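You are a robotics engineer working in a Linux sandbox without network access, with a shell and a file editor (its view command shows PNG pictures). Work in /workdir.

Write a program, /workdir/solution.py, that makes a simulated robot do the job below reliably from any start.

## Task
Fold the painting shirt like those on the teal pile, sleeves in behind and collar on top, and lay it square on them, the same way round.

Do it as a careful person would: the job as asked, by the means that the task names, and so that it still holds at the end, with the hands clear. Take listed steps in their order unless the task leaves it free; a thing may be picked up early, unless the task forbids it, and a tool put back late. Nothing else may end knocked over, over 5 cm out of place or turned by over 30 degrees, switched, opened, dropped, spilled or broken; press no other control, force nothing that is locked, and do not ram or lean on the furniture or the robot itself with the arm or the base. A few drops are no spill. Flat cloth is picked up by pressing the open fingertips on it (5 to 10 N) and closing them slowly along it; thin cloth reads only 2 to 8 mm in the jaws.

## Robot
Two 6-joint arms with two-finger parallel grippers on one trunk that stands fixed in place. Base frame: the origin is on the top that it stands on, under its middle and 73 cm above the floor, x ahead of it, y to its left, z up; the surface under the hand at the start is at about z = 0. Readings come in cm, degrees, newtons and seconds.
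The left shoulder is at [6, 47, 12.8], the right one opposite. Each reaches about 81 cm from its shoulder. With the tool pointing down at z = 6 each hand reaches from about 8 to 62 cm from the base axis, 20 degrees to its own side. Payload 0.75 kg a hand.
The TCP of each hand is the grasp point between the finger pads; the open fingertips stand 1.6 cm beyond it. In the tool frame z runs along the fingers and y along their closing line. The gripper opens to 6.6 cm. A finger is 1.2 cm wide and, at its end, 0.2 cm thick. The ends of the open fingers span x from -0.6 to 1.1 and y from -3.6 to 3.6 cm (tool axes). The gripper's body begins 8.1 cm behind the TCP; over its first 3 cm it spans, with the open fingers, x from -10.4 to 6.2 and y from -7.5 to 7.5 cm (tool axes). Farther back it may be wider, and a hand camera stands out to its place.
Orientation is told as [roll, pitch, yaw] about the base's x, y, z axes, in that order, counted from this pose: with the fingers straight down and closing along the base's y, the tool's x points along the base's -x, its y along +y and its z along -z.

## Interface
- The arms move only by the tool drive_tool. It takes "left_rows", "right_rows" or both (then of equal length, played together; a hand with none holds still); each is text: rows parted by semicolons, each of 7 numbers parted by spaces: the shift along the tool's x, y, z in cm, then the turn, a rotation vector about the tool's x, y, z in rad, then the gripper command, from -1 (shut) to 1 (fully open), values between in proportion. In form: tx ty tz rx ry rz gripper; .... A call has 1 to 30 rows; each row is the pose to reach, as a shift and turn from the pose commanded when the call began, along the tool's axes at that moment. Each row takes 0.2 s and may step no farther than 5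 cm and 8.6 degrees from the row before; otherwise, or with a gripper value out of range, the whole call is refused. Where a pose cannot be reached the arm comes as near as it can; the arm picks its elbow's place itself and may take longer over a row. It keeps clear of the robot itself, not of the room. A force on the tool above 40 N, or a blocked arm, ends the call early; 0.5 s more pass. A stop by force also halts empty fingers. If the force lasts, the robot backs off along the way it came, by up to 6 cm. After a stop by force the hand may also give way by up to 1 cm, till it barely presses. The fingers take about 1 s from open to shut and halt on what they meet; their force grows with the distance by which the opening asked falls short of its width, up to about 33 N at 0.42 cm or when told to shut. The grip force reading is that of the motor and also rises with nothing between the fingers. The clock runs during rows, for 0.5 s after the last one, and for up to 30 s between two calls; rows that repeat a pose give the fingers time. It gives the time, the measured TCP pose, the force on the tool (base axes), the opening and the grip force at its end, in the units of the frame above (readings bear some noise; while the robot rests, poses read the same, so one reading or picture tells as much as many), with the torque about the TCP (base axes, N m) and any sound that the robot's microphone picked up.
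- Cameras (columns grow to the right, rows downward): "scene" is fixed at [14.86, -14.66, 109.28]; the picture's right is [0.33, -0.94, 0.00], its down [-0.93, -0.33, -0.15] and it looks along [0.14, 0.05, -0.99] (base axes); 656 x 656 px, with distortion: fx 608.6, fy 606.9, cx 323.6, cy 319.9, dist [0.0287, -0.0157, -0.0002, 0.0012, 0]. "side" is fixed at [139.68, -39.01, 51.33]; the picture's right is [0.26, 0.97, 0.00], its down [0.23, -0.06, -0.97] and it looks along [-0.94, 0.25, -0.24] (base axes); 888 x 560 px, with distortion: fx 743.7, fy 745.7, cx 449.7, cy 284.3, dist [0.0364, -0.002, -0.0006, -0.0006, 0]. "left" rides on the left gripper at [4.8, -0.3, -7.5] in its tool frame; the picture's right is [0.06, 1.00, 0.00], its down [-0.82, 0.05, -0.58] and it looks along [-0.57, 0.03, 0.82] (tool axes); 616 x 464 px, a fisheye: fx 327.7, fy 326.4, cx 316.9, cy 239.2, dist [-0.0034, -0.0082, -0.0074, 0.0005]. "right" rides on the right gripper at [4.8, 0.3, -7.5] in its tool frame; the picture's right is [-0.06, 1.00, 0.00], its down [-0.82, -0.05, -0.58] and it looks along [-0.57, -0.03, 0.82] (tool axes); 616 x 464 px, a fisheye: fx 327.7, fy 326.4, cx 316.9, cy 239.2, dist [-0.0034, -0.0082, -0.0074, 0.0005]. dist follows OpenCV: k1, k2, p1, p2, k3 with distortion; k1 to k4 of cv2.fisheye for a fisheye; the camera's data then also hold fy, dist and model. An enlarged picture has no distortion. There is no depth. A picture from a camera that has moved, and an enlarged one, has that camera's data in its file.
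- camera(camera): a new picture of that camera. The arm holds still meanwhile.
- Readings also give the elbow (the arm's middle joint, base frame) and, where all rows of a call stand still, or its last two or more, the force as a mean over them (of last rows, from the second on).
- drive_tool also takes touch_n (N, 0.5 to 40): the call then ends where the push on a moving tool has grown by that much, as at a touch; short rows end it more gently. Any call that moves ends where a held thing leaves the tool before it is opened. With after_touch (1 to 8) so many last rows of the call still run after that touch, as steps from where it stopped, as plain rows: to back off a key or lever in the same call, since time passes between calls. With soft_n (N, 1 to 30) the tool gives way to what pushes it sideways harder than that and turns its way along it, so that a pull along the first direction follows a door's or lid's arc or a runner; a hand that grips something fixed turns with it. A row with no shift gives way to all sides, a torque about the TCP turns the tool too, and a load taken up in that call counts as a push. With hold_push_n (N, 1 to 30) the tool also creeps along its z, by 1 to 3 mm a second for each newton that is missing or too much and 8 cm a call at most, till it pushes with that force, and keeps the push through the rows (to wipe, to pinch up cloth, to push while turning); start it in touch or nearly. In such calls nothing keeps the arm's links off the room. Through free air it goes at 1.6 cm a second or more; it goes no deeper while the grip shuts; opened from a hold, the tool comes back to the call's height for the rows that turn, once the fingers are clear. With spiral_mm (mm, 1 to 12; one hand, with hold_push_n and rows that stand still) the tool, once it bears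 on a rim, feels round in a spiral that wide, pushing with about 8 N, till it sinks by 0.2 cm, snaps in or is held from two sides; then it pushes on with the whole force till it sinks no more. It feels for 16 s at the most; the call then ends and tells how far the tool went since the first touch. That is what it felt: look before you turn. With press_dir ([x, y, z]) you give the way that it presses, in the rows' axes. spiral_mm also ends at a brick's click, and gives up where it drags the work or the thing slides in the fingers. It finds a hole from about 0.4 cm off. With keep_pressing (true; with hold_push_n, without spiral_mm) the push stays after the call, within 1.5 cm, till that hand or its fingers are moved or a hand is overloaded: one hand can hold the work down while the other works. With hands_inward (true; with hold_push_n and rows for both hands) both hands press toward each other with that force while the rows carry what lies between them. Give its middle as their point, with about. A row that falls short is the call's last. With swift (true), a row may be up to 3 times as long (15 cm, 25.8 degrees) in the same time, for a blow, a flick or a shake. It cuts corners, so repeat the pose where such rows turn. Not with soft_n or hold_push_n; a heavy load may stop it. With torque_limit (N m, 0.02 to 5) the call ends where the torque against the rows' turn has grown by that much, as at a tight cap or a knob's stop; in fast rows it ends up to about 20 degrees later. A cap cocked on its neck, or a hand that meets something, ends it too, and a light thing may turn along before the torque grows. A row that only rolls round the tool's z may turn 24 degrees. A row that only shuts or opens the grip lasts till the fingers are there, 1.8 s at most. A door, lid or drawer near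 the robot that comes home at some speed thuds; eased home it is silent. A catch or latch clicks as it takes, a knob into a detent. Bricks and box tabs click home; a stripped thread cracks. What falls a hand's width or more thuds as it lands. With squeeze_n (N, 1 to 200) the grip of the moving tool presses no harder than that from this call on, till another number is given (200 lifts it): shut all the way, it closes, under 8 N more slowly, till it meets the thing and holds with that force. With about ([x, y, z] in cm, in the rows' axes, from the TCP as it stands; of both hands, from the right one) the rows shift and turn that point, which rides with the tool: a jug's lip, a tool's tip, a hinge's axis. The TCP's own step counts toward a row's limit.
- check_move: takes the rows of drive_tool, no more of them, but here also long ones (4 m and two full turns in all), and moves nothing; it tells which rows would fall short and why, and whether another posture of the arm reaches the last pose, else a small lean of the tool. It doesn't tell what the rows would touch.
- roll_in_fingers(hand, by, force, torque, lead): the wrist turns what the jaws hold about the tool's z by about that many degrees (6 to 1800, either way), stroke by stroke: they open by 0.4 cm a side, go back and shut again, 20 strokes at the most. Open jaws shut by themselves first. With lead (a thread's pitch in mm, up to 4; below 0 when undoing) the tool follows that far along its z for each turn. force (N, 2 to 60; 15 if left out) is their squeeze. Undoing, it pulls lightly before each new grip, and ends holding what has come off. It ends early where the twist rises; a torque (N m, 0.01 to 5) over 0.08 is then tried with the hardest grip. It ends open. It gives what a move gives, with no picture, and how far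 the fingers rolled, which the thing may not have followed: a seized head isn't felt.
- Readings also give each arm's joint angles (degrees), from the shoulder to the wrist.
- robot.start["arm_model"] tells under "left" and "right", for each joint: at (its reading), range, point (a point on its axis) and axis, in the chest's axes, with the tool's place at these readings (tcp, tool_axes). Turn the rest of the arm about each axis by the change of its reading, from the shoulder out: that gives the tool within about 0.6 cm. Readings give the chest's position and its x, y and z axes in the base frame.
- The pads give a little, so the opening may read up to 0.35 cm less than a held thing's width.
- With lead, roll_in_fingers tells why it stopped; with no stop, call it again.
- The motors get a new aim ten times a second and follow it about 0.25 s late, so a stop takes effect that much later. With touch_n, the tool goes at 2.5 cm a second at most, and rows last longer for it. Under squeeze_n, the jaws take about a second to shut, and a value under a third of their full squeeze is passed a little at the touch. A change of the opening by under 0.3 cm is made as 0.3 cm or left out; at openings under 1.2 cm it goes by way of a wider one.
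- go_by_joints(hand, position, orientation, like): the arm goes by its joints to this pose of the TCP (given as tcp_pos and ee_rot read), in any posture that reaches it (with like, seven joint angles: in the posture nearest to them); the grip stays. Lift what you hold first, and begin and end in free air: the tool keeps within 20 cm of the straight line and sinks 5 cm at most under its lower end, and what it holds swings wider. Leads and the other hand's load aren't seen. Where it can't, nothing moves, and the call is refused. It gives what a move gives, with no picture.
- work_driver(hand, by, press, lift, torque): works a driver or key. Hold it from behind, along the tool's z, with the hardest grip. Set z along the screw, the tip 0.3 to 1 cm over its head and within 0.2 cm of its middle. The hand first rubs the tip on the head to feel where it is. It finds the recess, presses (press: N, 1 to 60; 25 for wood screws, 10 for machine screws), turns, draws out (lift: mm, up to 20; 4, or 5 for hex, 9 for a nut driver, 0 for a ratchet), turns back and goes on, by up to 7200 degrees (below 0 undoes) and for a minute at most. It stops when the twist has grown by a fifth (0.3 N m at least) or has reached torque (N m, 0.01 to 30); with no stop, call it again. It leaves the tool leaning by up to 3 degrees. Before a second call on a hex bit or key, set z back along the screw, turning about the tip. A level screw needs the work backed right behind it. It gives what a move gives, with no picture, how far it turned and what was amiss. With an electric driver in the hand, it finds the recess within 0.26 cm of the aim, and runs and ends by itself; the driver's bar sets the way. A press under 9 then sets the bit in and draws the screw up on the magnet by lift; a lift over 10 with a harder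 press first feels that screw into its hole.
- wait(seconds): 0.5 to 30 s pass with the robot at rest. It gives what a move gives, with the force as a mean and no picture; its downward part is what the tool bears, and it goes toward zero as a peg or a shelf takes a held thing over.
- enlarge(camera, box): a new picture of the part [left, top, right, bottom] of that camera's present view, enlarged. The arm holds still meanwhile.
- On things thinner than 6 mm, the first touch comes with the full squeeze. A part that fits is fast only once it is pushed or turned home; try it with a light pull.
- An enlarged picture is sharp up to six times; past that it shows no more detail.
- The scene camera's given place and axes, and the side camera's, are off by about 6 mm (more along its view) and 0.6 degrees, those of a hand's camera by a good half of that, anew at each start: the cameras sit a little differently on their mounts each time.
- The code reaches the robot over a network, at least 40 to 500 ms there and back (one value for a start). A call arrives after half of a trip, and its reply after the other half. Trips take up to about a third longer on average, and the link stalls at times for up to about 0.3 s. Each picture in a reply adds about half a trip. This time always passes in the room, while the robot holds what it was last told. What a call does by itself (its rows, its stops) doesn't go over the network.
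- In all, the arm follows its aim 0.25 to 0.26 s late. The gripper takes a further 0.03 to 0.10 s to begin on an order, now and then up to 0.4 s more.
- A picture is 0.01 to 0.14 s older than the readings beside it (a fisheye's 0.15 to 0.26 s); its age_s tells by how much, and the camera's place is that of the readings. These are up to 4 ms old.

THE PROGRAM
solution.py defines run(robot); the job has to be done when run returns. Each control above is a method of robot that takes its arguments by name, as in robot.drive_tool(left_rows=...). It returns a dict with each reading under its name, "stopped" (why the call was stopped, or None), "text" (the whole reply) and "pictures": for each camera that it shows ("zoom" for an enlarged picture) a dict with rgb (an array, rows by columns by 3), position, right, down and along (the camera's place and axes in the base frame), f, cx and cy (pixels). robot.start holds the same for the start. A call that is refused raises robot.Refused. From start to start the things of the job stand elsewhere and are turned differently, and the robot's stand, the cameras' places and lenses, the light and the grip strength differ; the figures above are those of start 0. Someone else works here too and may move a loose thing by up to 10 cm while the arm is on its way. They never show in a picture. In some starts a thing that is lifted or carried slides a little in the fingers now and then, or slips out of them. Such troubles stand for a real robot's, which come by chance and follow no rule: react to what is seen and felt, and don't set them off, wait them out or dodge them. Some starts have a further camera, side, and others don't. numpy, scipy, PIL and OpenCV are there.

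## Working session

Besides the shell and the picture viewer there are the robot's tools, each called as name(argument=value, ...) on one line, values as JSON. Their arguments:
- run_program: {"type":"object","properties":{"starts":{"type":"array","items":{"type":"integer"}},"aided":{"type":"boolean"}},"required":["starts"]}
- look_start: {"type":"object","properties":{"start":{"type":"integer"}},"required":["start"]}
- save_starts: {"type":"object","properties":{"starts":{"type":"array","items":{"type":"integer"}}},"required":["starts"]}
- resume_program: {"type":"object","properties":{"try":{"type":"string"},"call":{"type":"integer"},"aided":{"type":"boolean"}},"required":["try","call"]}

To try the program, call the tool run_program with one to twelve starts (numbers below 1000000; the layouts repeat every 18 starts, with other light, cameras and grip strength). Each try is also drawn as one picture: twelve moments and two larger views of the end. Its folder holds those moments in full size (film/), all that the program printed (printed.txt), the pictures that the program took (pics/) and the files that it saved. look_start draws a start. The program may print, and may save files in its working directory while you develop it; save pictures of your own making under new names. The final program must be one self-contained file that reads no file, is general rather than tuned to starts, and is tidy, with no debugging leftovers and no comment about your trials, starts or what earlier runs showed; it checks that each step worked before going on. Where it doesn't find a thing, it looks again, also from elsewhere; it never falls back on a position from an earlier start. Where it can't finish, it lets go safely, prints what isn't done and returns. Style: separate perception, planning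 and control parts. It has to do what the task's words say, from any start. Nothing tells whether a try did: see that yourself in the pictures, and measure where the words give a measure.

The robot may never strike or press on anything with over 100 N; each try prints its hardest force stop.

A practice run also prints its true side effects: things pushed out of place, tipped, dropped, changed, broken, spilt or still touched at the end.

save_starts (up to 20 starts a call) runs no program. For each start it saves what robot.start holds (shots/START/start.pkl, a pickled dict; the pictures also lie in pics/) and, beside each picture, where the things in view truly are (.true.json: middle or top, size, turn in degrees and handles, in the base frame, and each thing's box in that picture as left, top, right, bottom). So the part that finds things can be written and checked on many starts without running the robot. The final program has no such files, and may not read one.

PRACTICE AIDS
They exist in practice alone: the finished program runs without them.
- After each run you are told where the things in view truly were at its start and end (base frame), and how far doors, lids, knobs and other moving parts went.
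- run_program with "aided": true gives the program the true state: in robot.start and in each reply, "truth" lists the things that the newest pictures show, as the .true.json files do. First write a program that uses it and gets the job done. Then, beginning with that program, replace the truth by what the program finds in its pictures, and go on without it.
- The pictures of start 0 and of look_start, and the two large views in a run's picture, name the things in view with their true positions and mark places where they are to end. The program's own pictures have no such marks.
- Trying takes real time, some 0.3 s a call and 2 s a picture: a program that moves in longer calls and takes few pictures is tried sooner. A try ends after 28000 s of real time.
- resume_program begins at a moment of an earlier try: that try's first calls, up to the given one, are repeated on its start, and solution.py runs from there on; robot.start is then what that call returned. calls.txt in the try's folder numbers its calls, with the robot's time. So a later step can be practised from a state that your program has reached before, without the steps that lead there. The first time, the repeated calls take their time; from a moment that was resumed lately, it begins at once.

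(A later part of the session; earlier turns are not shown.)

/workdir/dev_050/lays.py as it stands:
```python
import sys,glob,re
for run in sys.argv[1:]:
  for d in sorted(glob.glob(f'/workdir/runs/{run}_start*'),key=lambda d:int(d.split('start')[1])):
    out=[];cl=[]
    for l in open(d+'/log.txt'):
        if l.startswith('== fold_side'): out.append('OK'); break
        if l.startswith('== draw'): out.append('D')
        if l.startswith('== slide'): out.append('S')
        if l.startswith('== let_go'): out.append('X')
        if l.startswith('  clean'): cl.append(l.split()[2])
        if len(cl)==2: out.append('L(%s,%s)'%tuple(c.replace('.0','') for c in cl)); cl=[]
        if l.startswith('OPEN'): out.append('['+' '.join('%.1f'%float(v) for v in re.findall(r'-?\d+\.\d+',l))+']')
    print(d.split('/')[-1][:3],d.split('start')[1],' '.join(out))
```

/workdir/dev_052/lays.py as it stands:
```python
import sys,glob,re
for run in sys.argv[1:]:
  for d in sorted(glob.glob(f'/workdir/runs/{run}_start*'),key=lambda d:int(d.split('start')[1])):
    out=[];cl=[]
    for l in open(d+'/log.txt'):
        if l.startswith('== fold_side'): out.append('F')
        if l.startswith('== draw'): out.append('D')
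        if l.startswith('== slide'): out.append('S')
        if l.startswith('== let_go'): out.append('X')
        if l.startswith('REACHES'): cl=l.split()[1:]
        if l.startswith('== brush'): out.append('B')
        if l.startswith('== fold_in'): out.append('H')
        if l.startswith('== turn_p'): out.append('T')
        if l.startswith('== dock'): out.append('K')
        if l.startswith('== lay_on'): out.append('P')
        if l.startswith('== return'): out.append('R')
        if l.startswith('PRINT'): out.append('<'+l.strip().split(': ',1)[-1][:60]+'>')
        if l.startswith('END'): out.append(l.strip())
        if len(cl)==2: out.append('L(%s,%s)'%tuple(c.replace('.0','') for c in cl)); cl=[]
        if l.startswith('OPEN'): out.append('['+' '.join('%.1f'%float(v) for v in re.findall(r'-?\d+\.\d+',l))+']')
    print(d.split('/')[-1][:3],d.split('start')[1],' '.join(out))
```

```bash
cd /workdir; cp -r dev dev_055; python3 dev/lays.py 055; for s in 0 1 2 3 4 5 6 7 8 9 10 11; do echo "## $s $(grep VARIANT runs/055_start$s/log.txt)"; grep "^STRIP\|^DRAWN\|^PACKET\|^ONPILE\|^FINAL\|^CHECK the shirt doesn" runs/055_start$s/log.txt | uniq | cut -c1-215 | awk '/^DRAWN/{print substr($0,1,22);next} {print}' | awk '/^ONPILE/{if(o++)next} /^PACKET/{if(p++==2)next} {print}'; done
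```

```text
055 0 D L(17,17) [0.5 0.5 1.0 0.2 0.0] S [1.1 0.5 0.8 2.6 0.0] L(17,17) [0.2 0.6 0.4 0.0 0.0] F S F S H T K P R OK END #301 real 2241
055 1 D L(14,17) [0.0 0.7 0.9 2.9 0.0] L(16.5,17) [0.0 0.8 0.4 1.6 0.0] L(17,17) [0.0 0.9 1.1 0.0 0.0] S [0.0 0.8 0.7 0.8 0.0] F S F S <the cloth has slipped out of the right hand> X F S H T K P <the right hand can't reach [48.5  5.3  3.3]> X <the right hand can't reach [48.5  5.3  3.3]> X <the right hand can't reach [48.5  5.3  3.3]> X <the shirt doesn't lie square on the pile> X R <PRINT EXC KeyboardInterrupt()> END #297 real 2727
055 2 D L(13.5,17) [0.7 0.3 0.4 0.3 0.0] F S F S S H T K P <the right hand can't reach [52.1  4.5  2.7]> X <the right hand can't reach [52.1  4.5  2.7]> X <the right hand can't reach [52.1  4.5  2.7]> X <the shirt doesn't lie square on the pile> X R D D D [39.1 1.7 3.2 1.6 0.9] L(15,8) [5.4 1.5 1.8 1.6 0.0] U L(14.5,9) <PRINT EXC KeyboardInterrupt()> END #326 real 2701
055 3 D L(7.5,17) [9.7 0.6 1.5 1.4 0.0] L(17,17) [0.0 1.1 0.2 0.0 0.0] B [2.4 1.0 0.7 2.7 0.0] L(17,17) <stopped in row 4 (left hand): the arm was blocked (arm near > X [2.4 1.0 0.7 2.7 0.0] L(17,17) <stopped in row 4 (left hand): the arm was blocked (arm near > X [2.4 1.0 0.7 2.7 0.0] M S [1.6 1.0 0.7 2.3 0.0] L(17,17) [0.1 0.8 0.3 0.1 0.0] F S F S H T K P <the right hand can't reach [51.2  7.6  1.6]> X <the right hand can't reach [51.2  7.6  1.6]> X <the right hand can't reach [51.2  7.6  1.6]> X <the shirt doesn't lie square on the pile> X <PRINT EXC KeyboardInterrupt()> END #316 real 2723
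055 4 D L(7.5,17) <stopped in row 25 (right hand): the held thing left the tool> X [13.8 1.4 2.4 0.9 0.0] L(14.5,17) [0.0 0.7 0.3 0.0 0.0] F S F S H T K P <the right hand can't reach [50.3  5.5  3.6]> X <the right hand can't reach [50.3  5.5  3.6]> X <the right hand can't reach [50.3  5.5  3.6]> X <the shirt doesn't lie square on the pile> X R <stopped in row 24 (left hand): the force on the tool passed > X D D D D D D <PRINT EXC KeyboardInterrupt()> END #384 real 2755
055 5 D L(9,17) [2.0 0.6 1.1 0.3 0.0] L(17,17) [0.0 0.7 0.2 0.1 0.0] F S F S H T <the folded shirt isn't neat (ridges)> X L(8.5,8.5) L(7.5,12) <it found no way there; nothing moved> X L(7.5,12) <it found no way there; nothing moved> X M D <the way is out of reach> X D D D <the way is out of reach> X D <PRINT EXC KeyboardInterrupt()> END #274 real 2704
055 6 D L(14,17) [4.5 0.3 0.4 0.4 0.0] L(17,17) [0.0 0.8 0.4 0.0 0.0] F S F S H T K P R OK END #331 real 2352
055 7 D L(7.5,17) [6.7 1.1 1.3 1.4 0.0] L(17,14.5) [1.6 1.0 0.8 0.7 0.0] B [1.1 0.2 1.8 2.1 0.0] L(17,17) [0.0 1.1 0.3 0.2 0.0] B [2.5 1.1 1.8 5.2 0.0] L(17,17) [0.1 0.7 0.3 0.3 0.0] F S F S H T K <stopped in row 19 (left hand): the force on the tool passed > X P <the right hand can't reach [53.6  6.2  2.4]> X <the right hand can't reach [53.6  6.2  2.4]> X <the right hand can't reach [53.6  6.2  2.4]> X <the shirt doesn't lie square on the pile> X <PRINT EXC KeyboardInterrupt()> END #351 real 2727
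055 8 D L(8.5,17) [8.4 1.1 1.7 1.6 0.0] B [9.6 1.0 2.8 5.8 0.0] S [3.9 1.1 3.7 2.5 0.0] L(17,16.5) [0.1 0.8 1.8 0.7 0.0] S [1.8 0.7 1.3 2.0 0.0] L(17,17) [0.1 0.7 1.7 1.3 0.0] L(17,17) [0.4 0.8 2.5 1.5 0.0] L(17,17) [0.0 0.8 1.7 1.8 0.0] L(17,17) [0.0 1.0 1.3 0.5 0.0] S [0.5 0.9 0.4 1.9 0.0] L(17,17) [0.0 0.7 0.1 0.3 0.0] F S F S H T <PRINT EXC KeyboardInterrupt()> END #290 real 2704
055 9 D L(15,17) [0.8 0.7 0.3 0.8 0.0] F S F S H T K P R OK END #231 real 1892
055 10 D L(7.5,16.5) [6.4 1.0 2.1 0.9 0.0] L(17,12.5) [0.1 0.9 0.3 0.3 0.0] F S F S H <the sides aren't folded well (length)> X [35.5 2.3 1.8 2.5 0.0] L(9.5,9.5) [16.5 1.8 1.7 1.3 0.0] L(11.5,11.5) [10.8 1.7 1.6 0.7 0.0] B [8.8 0.2 2.5 0.6 0.2] L(17,17) [3.0 0.7 2.1 0.5 0.1] L(17,17) [1.4 0.9 1.6 1.1 0.0] L(17,17) [0.8 0.5 0.9 0.6 0.0] F S <PRINT EXC KeyboardInterrupt()> END #241 real 2701
055 11 D L(8,17) <the jaws took too little cloth> X D L(10.5,17) [4.5 0.5 0.4 0.5 0.0] L(17,16) [0.0 1.3 0.3 0.0 0.0] B [0.0 1.2 0.4 2.4 0.0] L(16,17) [0.0 0.8 0.3 0.0 0.0] F S F S H T K P <the right hand can't reach [55.8  2.4  1.7]> X <the right hand can't reach [55.8  2.4  1.7]> X <the right hand can't reach [55.8  2.4  1.7]> X <the shirt doesn't lie square on the pile> X <PRINT EXC KeyboardInterrupt()> END #344 real 2701
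## 0 VARIANT 0 12.5 11.0 24.4
STRIP [6.4,1.4,2.3] width 0.02 bulge 0.15 dent 0.21 length 0.10 [9.0,9.1,9.1,9.4,9.4,9.4,9.4] [8.7,9.1,9.1,9.4,9.3,9.5,9.3]
DRAWN 3.3 len 43.2 tru
PACKET [39.2,1.7,-173.8] [21.5,19.6] flower [3.9,-0.7] length 0.58 width 0.28 sticking out 0.44 hollow 0.54 fold 0.68 off the middle 0.36 ridges 1.04 creased flower 0.68
PACKET [15.1,-9.8,30.4] [21.8,19.0] flower [4.8,-0.2] length 0.48 width 0.03 sticking out 0.57 hollow 0.49 fold 0.32 off the middle 0.08 ridges 0.70 creased flower 0.75
ONPILE [1.1,0.0,0.1] off 1.7 REL mid[-2.9,0.0] hem[[-11.7,-3.1],[-11.0,7.4]] cuffs[[-7.7,4.8],[-0.8,0.4]] neck[-13.0,-1.3] top7.6 ['[42.3,7.8,25.0]', '[45.5,8.4,23.0]']
PACKET [43.3,7.8,21.8] [24.4,19.4] flower [4.2,-0.0] length 0.64 width 0.22 sticking out 0.64 hollow 0.47 fold 1.21 off the middle 0.00 ridges 0.39 creased flower 0.84
CHECK the shirt doesn't lie neatly on the pile sticking out 0.49 ridges 0.26 size 0.43 creased flower 0.84
FINAL REL mid[-3.8,1.9] hem[[-12.8,-0.7],[-11.1,9.5]] cuffs[[-8.3,6.9],[-1.7,2.0]] neck[-13.9,1.1] top7.5 [32.2,49.3,6.0] home [34.0,47.8,15.0]
## 1 VARIANT 1 14.0 3.0 24.4
    LOG('VARIANT',s,LAY_REACH,COLLAR_RAISE,HALF_FOLD_LINE); _run(robot)
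STRIP [6.6,-0.3,5.5] width 0.05 bulge 0.17 dent 0.37 length 0.03 [8.7,9.2,9.2,9.6,9.5,9.2,8.1] [9.1,9.3,9.4,9.2,9.0,9.4,9.5]
DRAWN 0.2 len 43.0 tru
PACKET [42.0,3.2,-175.6] [21.0,18.8] flower [3.0,-1.0] length 0.81 width 0.06 sticking out 0.31 hollow 0.59 fold 0.95 off the middle 0.50 ridges 0.46 creased flower 0.72
PACKET [13.7,-11.7,35.4] [21.6,18.6] flower [4.6,-0.8] length 0.54 width 0.14 sticking out 0.30 hollow 0.53 fold 0.40 off the middle 0.40 ridges 0.70 creased flower 0.82
ONPILE [1.5,1.1,-0.3] off 2.2 REL mid[-1.5,0.5] hem[[-10.3,-4.3],[-8.4,8.1]] cuffs[[-7.1,3.7],[0.6,-0.2]] neck[-11.8,-1.1] top7.6 ['[36.2,6.2,31.0]', '[38.7,6.5,29.0]']
## 2 VARIANT 2 15.5 11.0 25.2
    LOG('VARIANT',s,LAY_REACH,COLLAR_RAISE,HALF_FOLD_LINE); _run(robot)
STRIP [6.7,0.3,4.7] width 0.02 bulge 0.46 dent 0.26 length 0.47 [8.9,9.0,9.2,9.5,9.8,9.6,9.3] [9.3,9.2,9.2,9.2,9.5,9.9,10.2]
DRAWN 2.1 len 41.5 tru
PACKET [39.8,3.1,-178.4] [20.0,19.6] flower [1.9,-0.3] length 1.21 width 0.29 sticking out 0.26 hollow 0.54 fold 1.23 off the middle 0.13 ridges 0.11 creased flower 0.77
PACKET [14.6,-13.5,25.7] [21.9,19.2] flower [3.5,-0.4] length 0.41 width 0.12 sticking out 0.80 hollow 0.46 fold 0.97 off the middle 0.22 ridges 0.86 creased flower 0.76
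ONPILE [0.9,0.4,10.0] off 3.2 REL mid[-1.1,0.2] hem[[-8.7,-7.2],[-8.5,6.3]] cuffs[[-7.6,0.8],[-4.5,-2.8]] neck[-12.0,-1.3] top8.3 ['[40.0,3.9,31.0]', '[42.3,4.6,35.0]']
## 3 VARIANT 3 12.5 3.0 25.2
    LOG('VARIANT',s,LAY_REACH,COLLAR_RAISE,HALF_FOLD_LINE); _run(robot)
STRIP [6.5,1.3,3.7] width 0.23 bulge 0.44 dent 0.27 length 0.23 [9.0,9.1,9.3,9.6,9.7,10.1,10.0] [8.8,9.1,9.2,9.4,9.7,10.1,10.0]
DRAWN 0.4 len 43.6 tru
PACKET [42.6,3.9,-174.0] [21.5,19.9] flower [4.0,0.3] length 0.56 width 0.40 sticking out 0.46 hollow 0.68 fold 0.66 off the middle 0.15 ridges 0.68 creased flower 0.73
PACKET [15.4,-13.4,36.1] [21.5,19.7] flower [4.8,-0.0] length 0.58 width 0.35 sticking out 0.55 hollow 0.65 fold 0.28 off the middle 0.01 ridges 0.99 creased flower 0.76
ONPILE [2.2,-0.6,9.6] off 4.7 REL mid[-1.0,0.5] hem[[-11.0,-5.6],[-9.7,8.3]] cuffs[[-4.5,0.1],[1.0,-1.4]] neck[-11.7,-0.3] top7.6 ['[39.8,5.8,38.0]', '[41.4,6.8,41.0]']
## 4 VARIANT 4 14.0 11.0 24.4
    LOG('VARIANT',s,LAY_REACH,COLLAR_RAISE,HALF_FOLD_LINE); _run(robot)
STRIP [6.5,0.7,2.4] width 0.41 bulge 0.22 dent 0.30 length 0.03 [9.8,9.8,9.6,9.7,9.7,9.5,8.7] [10.0,10.0,9.5,9.7,9.7,9.5,9.7]
DRAWN 2.9 len 42.8 tru
PACKET [39.8,2.5,-179.2] [22.0,20.7] flower [4.0,-0.2] length 0.38 width 0.73 sticking out 0.46 hollow 0.83 fold 0.76 off the middle 0.08 ridges 0.34 creased flower 0.69
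PACKET [15.4,-12.3,30.4] [22.5,20.2] flower [4.8,0.2] length 0.17 width 0.55 sticking out 0.36 hollow 0.72 fold 0.52 off the middle 0.11 ridges 0.58 creased flower 0.80
ONPILE [0.8,1.7,-0.5] off 2.5 REL mid[-1.0,1.9] hem[[-9.0,-0.8],[-6.9,10.0]] cuffs[[-6.8,2.6],[-4.2,1.5]] neck[-11.9,0.8] top7.1 ['[38.6,5.9,29.0]', '[40.7,6.5,30.0]']
## 5 VARIANT 5 15.5 3.0 24.4
    LOG('VARIANT',s,LAY_REACH,COLLAR_RAISE,HALF_FOLD_LINE); _run(robot)
STRIP [6.5,2.8,-0.2] width 0.32 bulge 0.11 dent 0.10 length 0.07 [9.5,9.8,9.3,9.6,9.6,9.7,9.2] [9.7,9.6,9.6,9.6,9.6,9.5,9.5]
DRAWN 0.3 len 43.1 tru
PACKET [41.4,2.3,-172.7] [20.6,19.6] flower [4.2,-0.4] length 0.95 width 0.27 sticking out 0.46 hollow 0.50 fold 0.37 off the middle 0.22 ridges 1.72 creased flower 0.89
PACKET [41.8,2.2,-173.2] [20.7,19.7] flower [4.2,-0.4] length 0.91 width 0.34 sticking out 0.40 hollow 0.54 fold 0.37 off the middle 0.20 ridges 1.81 creased flower 0.89
## 6 VARIANT 6 12.5 11.0 25.2
STRIP [6.8,3.4,-1.5] width 0.30 bulge 0.49 dent 0.24 length 0.03 [8.8,8.9,8.6,9.0,9.2,9.1,7.0] [8.7,9.0,8.9,8.7,8.8,9.1,9.0]
DRAWN 3.0 len 43.0 tru
PACKET [39.9,2.1,176.8] [21.6,18.6] flower [4.0,0.3] length 0.55 width 0.11 sticking out 0.32 hollow 0.42 fold 0.68 off the middle 0.13 ridges 0.18 creased flower 0.66
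PACKET [15.2,-12.1,23.8] [22.3,19.0] flower [4.8,0.8] length 0.26 width 0.02 sticking out 0.57 hollow 0.66 fold 0.47 off the middle 0.41 ridges 0.61 creased flower 0.73
ONPILE [0.2,0.1,3.4] off 1.1 REL mid[-1.5,0.3] hem[[-6.8,-5.5],[-9.1,6.5]] cuffs[[-1.6,-0.0],[-7.2,1.9]] neck[-12.1,-0.1] top7.4 ['[43.0,1.9,18.0]', '[45.3,2.5,17.0]']
PACKET [43.6,2.3,20.9] [23.5,19.1] flower [4.1,0.8] length 0.23 width 0.10 sticking out 0.31 hollow 0.55 fold 1.02 off the middle 0.39 ridges 0.35 creased flower 0.71
CHECK the shirt doesn't lie neatly on the pile sticking out 0.24 ridges 0.24 size 0.15 creased flower 0.71
FINAL REL mid[-1.7,1.4] hem[[-7.0,-4.5],[-9.4,7.6]] cuffs[[-1.7,1.0],[-7.3,3.0]] neck[-12.2,1.0] top7.4 [39.1,51.7,8.1] home [40.4,51.6,10.1]
## 7 VARIANT 7 14.0 3.0 25.2
    LOG('VARIANT',s,LAY_REACH,COLLAR_RAISE,HALF_FOLD_LINE); _run(robot)
STRIP [6.4,3.3,1.9] width 0.09 bulge 0.69 dent 0.22 length 0.07 [9.9,9.7,9.3,9.6,9.4,9.2,8.8] [10.6,10.0,9.7,9.1,9.1,9.5,9.2]
DRAWN 0.4 len 43.1 tru
PACKET [42.9,4.6,178.1] [21.7,19.6] flower [3.1,0.6] length 0.51 width 0.27 sticking out 0.35 hollow 0.55 fold 1.09 off the middle 0.32 ridges 0.38 creased flower 0.83
PACKET [16.2,-14.0,34.5] [21.9,18.8] flower [4.4,-0.2] length 0.41 width 0.04 sticking out 0.51 hollow 0.74 fold 0.57 off the middle 0.11 ridges 0.80 creased flower 0.83
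ONPILE [1.5,1.1,6.3] off 3.0 REL mid[-1.3,0.6] hem[[-7.8,-6.5],[-9.3,5.3]] cuffs[[-7.4,3.8],[-2.2,-3.0]] neck[-12.0,-0.3] top7.8 ['[41.2,5.4,34.0]', '[43.7,6.4,40.0]']
## 8 VARIANT 8 15.5 11.0 24.4
    LOG('VARIANT',s,LAY_REACH,COLLAR_RAISE,HALF_FOLD_LINE); _run(robot)
STRIP [6.0,1.6,2.5] width 0.14 bulge 0.33 dent 0.17 length 0.17 [9.2,9.4,8.8,9.1,9.1,9.0,8.8] [9.1,9.4,9.1,8.6,8.9,9.4,9.3]
DRAWN 2.7 len 43.4 tru
PACKET [39.4,3.4,-178.3] [21.8,18.7] flower [5.0,-0.5] length 0.46 width 0.10 sticking out 0.36 hollow 0.62 fold 0.24 off the middle 0.27 ridges 0.12 creased flower 0.71
## 9 VARIANT 9 12.5 3.0 24.4
STRIP [6.9,1.4,2.8] width 0.09 bulge 0.58 dent 0.28 length 0.20 [8.7,9.0,9.2,9.6,9.8,10.0,10.0] [9.0,9.3,9.1,9.3,9.6,10.2,10.0]
DRAWN 0.1 len 42.3 tru
PACKET [43.0,3.0,-179.7] [22.2,20.2] flower [2.7,-0.4] length 0.30 width 0.53 sticking out 0.31 hollow 0.56 fold 1.38 off the middle 0.20 ridges 0.82 creased flower 0.74
PACKET [16.0,-13.0,36.4] [22.8,19.6] flower [4.0,-0.2] length 0.05 width 0.28 sticking out 0.64 hollow 0.58 fold 0.94 off the middle 0.09 ridges 1.23 creased flower 0.84
ONPILE [1.2,0.7,2.8] off 1.8 REL mid[-0.5,0.4] hem[[-7.5,-6.7],[-7.7,6.5]] cuffs[[-5.7,0.9],[-3.7,1.8]] neck[-11.9,-0.4] top7.5 ['[38.5,5.7,31.0]', '[40.8,6.3,32.0]']
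PACKET [39.3,5.5,35.6] [24.6,19.2] flower [5.3,-0.0] length 0.69 width 0.14 sticking out 0.52 hollow 0.61 fold 0.73 off the middle 0.00 ridges 0.86 creased flower 0.82
CHECK the shirt doesn't lie neatly on the pile sticking out 0.40 ridges 0.58 size 0.46 creased flower 0.82
FINAL REL mid[-0.7,1.0] hem[[-7.6,-6.1],[-8.2,7.0]] cuffs[[-5.8,1.4],[-4.0,2.4]] neck[-12.1,-0.1] top7.4 [39.6,50.6,-28.6] home [39.2,50.3,-22.6]
## 10 VARIANT 10 14.0 11.0 25.2
    LOG('VARIANT',s,LAY_REACH,COLLAR_RAISE,HALF_FOLD_LINE); _run(robot)
STRIP [8.0,0.7,3.7] width 0.14 bulge 0.61 dent 0.47 length 1.20 [9.1,9.3,9.1,9.3,9.1,8.0,10.3] [9.4,9.2,9.1,9.0,8.9,8.8,8.2]
## 11 VARIANT 11 15.5 3.0 25.2
    LOG('VARIANT',s,LAY_REACH,COLLAR_RAISE,HALF_FOLD_LINE); _run(robot)
STRIP [6.0,0.8,3.6] width 0.32 bulge 0.28 dent 0.17 length 0.13 [8.7,8.9,8.6,8.9,9.0,8.9,8.8] [8.5,9.1,8.9,8.6,8.9,9.1,9.2]
DRAWN 0.3 len 43.3 tru
PACKET [42.4,2.6,-175.6] [22.5,18.9] flower [4.3,-0.7] length 0.17 width 0.01 sticking out 0.26 hollow 0.50 fold 0.71 off the middle 0.35 ridges 0.04 creased flower 0.65
PACKET [16.0,-13.2,35.9] [22.4,18.7] flower [4.9,-0.7] length 0.20 width 0.07 sticking out 0.20 hollow 0.57 fold 0.43 off the middle 0.36 ridges 0.25 creased flower 0.70
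ONPILE [2.0,0.2,6.0] off 3.3 REL mid[0.7,0.4] hem[[-7.5,-2.6],[-7.4,4.8]] cuffs[[-1.5,-0.5],[-0.6,1.3]] neck[-10.9,-0.1] top7.9 ['[42.8,4.2,33.0]', '[44.8,3.5,25.0]']
```

```bash
cd /workdir; B=0,58,-30,26 S=0.72 python3 dev/b.py 055 lay_on_pile 1; for s in 0 6 9 11 1; do echo "## $s"; grep "^stack" runs/055_start$s/log.txt | head -9 | cut -c1-100;  sed -n '/^== lay_on_pile/,/^ONPILE/p' runs/055_start$s/log.txt | grep "drive\|pinched" | tail -6 | cut -c1-200; done
```

```text
## 0
stack [34.0,47.8,14.9] true ['[33.0,46.5,11.0]', '[34.0,47.7,14.0]']
stack [34.0,47.8,15.0] true ['[33.0,46.5,11.0]', '[34.0,47.7,14.0]']
stack [38.4,26.4,21.3] true ['[37.6,26.3,20.0]', '[38.4,26.3,21.0]']
stack [43.6,8.1,26.4] true ['[43.1,8.4,26.0]', '[43.7,8.1,26.0]']
stack [40.9,19.9,-5.7] true ['[40.2,17.2,7.0]', '[41.0,19.9,-6.0]']
stack [42.2,7.1,25.2] true ['[42.0,7.7,25.0]', '[42.2,7.1,24.0]']
stack [40.4,14.5,-1.6] true ['[40.3,14.9,-2.0]', '[40.5,14.5,-2.0]']
stack [41.8,6.9,25.7] true ['[41.6,7.4,25.0]', '[41.8,6.9,25.0]']
    drive #245 t489.4 n4 8.0 r tip[26.1,-11.0,0.4] err[0.4,0.4,-1.4] F[8.0,8.0,10.0] o0.64 
  pinched r[25.7,-11.2,0.4] want[25.5,-11.3] lean[-14.0,25.0] o0.64
    drive #246 t494.4 n21  l tip[46.9,17.8,5.3] err[-0.1,-0.2,-0.2] F[-8.0,4.0,0.0] o0.48 r tip[52.8,5.7,5.2] err[-0.3,0.1,-0.2] F[-12.0,-10.0,1.0] o0.26 
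    drive #247 t495.5 n1  l tip[47.0,17.9,5.2] err[-0.0,-0.3,-0.2] F[-7.0,3.0,-0.0] o0.48 r tip[53.2,5.7,5.3] err[-0.2,0.2,-0.2] F[-13.0,-11.0,1.0] o0.26 
    drive #248 t496.8 n2  l tip[48.5,18.7,5.2] err[0.0,-0.2,-0.3] F[-9.0,4.0,-1.0] o3.04 r tip[54.6,6.3,5.4] err[-0.2,0.2,-0.1] F[-14.0,-12.0,-0.0] o2.96 
    drive #249 t498.9 n7  l tip[49.8,19.3,14.3] err[0.0,-0.2,-0.2] F[1.0,-1.0,-4.0] o3.04 r tip[56.2,6.8,14.3] err[0.1,0.0,-0.1] F[15.0,11.0,-1.0] o2.96 
## 6
stack [40.3,51.6,10.1] true ['[39.9,51.0,6.0]', '[41.0,52.1,9.0]']
stack [40.4,51.6,10.1] true ['[39.9,51.0,6.0]', '[41.0,52.1,9.0]']
stack [42.2,21.1,19.2] true ['[41.5,21.0,15.0]', '[42.7,21.3,18.0]']
stack [41.5,26.1,-2.0] true ['[41.1,26.9,-6.0]', '[42.1,26.3,-3.0]']
stack [43.7,2.3,20.4] true ['[43.1,2.0,19.0]', '[44.2,2.2,20.0]']
stack [42.5,9.8,-3.9] true ['[42.0,10.4,-5.0]', '[43.1,9.8,-5.0]']
stack [42.9,1.9,19.5] true ['[42.3,1.7,19.0]', '[43.4,1.8,18.0]']
  pinched r[25.7,-14.3,0.7] want[25.8,-14.5] lean[-12.0,26.0] o0.55
    drive #290 t536.9 n21  l tip[49.6,11.9,5.3] err[-0.0,-0.3,-0.1] F[-10.0,6.0,-0.0] o0.47 r tip[53.8,-0.4,5.3] err[-0.3,0.1,-0.2] F[-12.0,-9.0,0.0] o0.35 
    drive #291 t537.8 n1  l tip[49.5,12.1,5.2] err[-0.1,-0.4,-0.3] F[6.0,-6.0,3.0] o0.47 r tip[54.1,-0.4,5.4] err[-0.2,0.2,-0.1] F[-13.0,-10.0,1.0] o0.35 
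    drive #292 t539.0 n2  l tip[50.9,12.8,5.1] err[-0.1,-0.2,-0.4] F[-10.0,6.0,-1.0] o3.00 r tip[55.8,0.3,5.4] err[0.0,0.4,-0.1] F[-16.0,-11.0,0.0] o3.04 
    drive #293 t541.1 n7  l tip[52.5,13.5,15.5] err[0.1,-0.1,1.0] F[-5.0,3.0,-3.0] o3.00 r tip[57.2,0.5,14.9] err[0.1,0.1,0.5] F[16.0,11.0,2.0] o3.04 
    drive #298 t548.9 n1  r tip[39.8,-22.6,35.6] err[0.1,-0.2,-0.6] F[-1.0,-2.0,0.0] o6.59 
## 9
stack [39.2,50.3,-22.5] true ['[38.0,50.5,-27.0]', '[38.9,50.9,-24.0]']
stack [39.2,50.3,-22.6] true ['[38.0,50.5,-27.0]', '[38.9,50.9,-24.0]']
stack [33.5,24.0,7.7] true ['[32.0,24.0,7.0]', '[33.1,24.5,6.0]']
stack [39.7,5.1,32.8] true ['[38.4,5.7,31.0]', '[39.3,5.4,32.0]']
    drive #178 t338.5 n4 8.0 r tip[27.6,-12.8,0.8] err[0.5,0.3,-1.0] F[8.0,7.0,9.0] o0.53 
  pinched r[27.3,-13.2,0.8] want[27.2,-13.3] lean[-16.0,22.0] o0.53
    drive #179 t343.2 n20  l tip[43.6,17.0,5.4] err[-0.0,-0.5,-0.1] F[-8.0,3.0,2.0] o0.49 r tip[51.4,5.3,5.4] err[-0.3,0.1,-0.0] F[-2.0,-2.0,4.0] o0.42 
    drive #180 t344.2 n1  l tip[43.6,17.4,5.3] err[-0.0,-0.5,-0.2] F[3.0,-5.0,4.0] o0.46 r tip[51.7,5.5,5.5] err[-0.2,0.4,0.0] F[-12.0,-10.0,1.0] o0.42 
    drive #181 t345.3 n2  l tip[44.9,18.4,5.1] err[-0.1,-0.4,-0.4] F[-9.0,3.0,1.0] o3.00 r tip[53.1,6.3,5.8] err[0.0,0.3,0.3] F[-13.0,-11.0,1.0] o3.04 
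    drive #182 t347.4 n7  l tip[46.2,19.5,14.1] err[0.1,-0.1,-0.4] F[2.0,-0.0,-5.0] o2.96 r tip[54.4,6.9,14.4] err[0.1,0.1,0.0] F[15.0,13.0,-0.0] o3.04 
## 11
stack [32.3,38.5,20.1] true ['[31.2,38.5,17.0]', '[32.1,39.4,20.0]']
stack [32.4,38.5,20.1] true ['[31.2,38.5,17.0]', '[32.1,39.4,20.0]']
stack [36.4,24.4,34.8] true ['[35.3,26.2,32.0]', '[36.4,25.1,35.0]']
stack [44.2,4.0,34.1] true ['[41.9,8.7,32.0]', '[44.6,4.3,34.0]']
stack [41.9,12.4,1.5] true ['[40.9,13.3,14.0]', '[42.3,12.9,1.0]']
stack [43.3,2.9,23.6] true ['[42.4,4.2,32.0]', '[43.8,3.2,24.0]']
    drive #328 t633.0 n4 8.0 r tip[27.1,-12.9,0.8] err[0.4,0.2,-1.0] F[8.0,6.0,10.0] o0.61 
  pinched r[26.8,-13.2,0.8] want[26.8,-13.4] lean[-16.0,23.0] o0.61
    drive #329 t638.1 n21  l tip[49.4,14.4,5.6] err[-0.0,-0.1,0.1] F[-10.0,6.0,-0.0] o0.27 r tip[54.6,1.4,5.7] err[-0.2,-0.0,0.2] F[-14.0,-10.0,2.0] o0.49 
    drive #330 t639.1 n1  l tip[49.4,14.4,5.6] err[0.0,-0.1,0.1] F[-6.0,2.0,0.0] o0.27 r tip[54.8,1.6,5.7] err[-0.0,0.1,0.2] F[-14.0,-13.0,0.0] o0.49 
    drive #331 t640.4 n2  l tip[50.7,15.1,5.3] err[-0.0,-0.1,-0.2] F[-10.0,5.0,-1.0] o3.03 r tip[56.2,2.3,6.0] err[-0.0,0.1,0.5] F[-16.0,-12.0,3.0] o3.01 
    drive #332 t642.8 n7  l tip[52.3,15.6,14.5] err[0.2,-0.1,0.0] F[0.0,-1.0,-6.0] o3.03 r tip[57.6,2.9,14.1] err[0.1,0.2,-0.4] F[16.0,12.0,0.0] o3.01 
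## 1
stack [31.8,48.1,-6.9] true ['[29.8,48.5,-11.0]', '[30.8,48.1,-8.0]']
stack [31.8,48.1,-7.0] true ['[29.8,48.5,-11.0]', '[30.8,48.1,-8.0]']
stack [30.8,25.3,11.2] true ['[28.7,24.8,10.0]', '[29.7,25.3,10.0]']
stack [37.4,5.1,30.8] true ['[35.3,5.7,31.0]', '[36.1,5.0,30.0]']
stack [40.0,6.6,30.1] true ['[36.2,6.2,31.0]', '[38.7,6.5,29.0]']
    drive #256 t447.6 n4 8.0 r tip[24.5,-11.8,1.0] err[0.5,0.1,-0.8] F[7.0,6.0,8.0] o0.63 
  pinched r[24.1,-12.1,1.1] want[24.1,-12.2] lean[-16.0,23.0] o0.63
    drive #257 t452.4 n21  l tip[41.0,16.4,5.2] err[-0.5,-0.2,-0.3] F[-8.0,4.0,3.0] o0.39 r tip[48.5,4.7,5.5] err[0.1,-0.2,0.0] F[-7.0,-7.0,2.0] o0.57 
    drive #258 t453.1 n1  l tip[41.6,16.5,5.3] err[-0.3,-0.3,-0.2] F[-8.0,5.0,1.0] o0.39 r tip[48.8,4.9,5.6] err[0.3,-0.0,0.1] F[-11.0,-10.0,0.0] o0.57 
    drive #259 t454.6 n2  l tip[43.0,17.4,5.2] err[-0.2,-0.2,-0.3] F[-7.0,4.0,-1.0] o2.97 r tip[49.8,5.7,5.7] err[0.1,-0.0,0.3] F[-13.0,-11.0,1.0] o3.03 
    drive #260 t456.5 n6  l tip[44.3,18.1,14.2] err[-0.1,-0.3,-0.3] F[1.0,-1.0,-5.0] o2.97 r tip[51.1,6.1,14.2] err[0.1,-0.3,-0.2] F[6.0,5.0,-3.0] o3.03 
```

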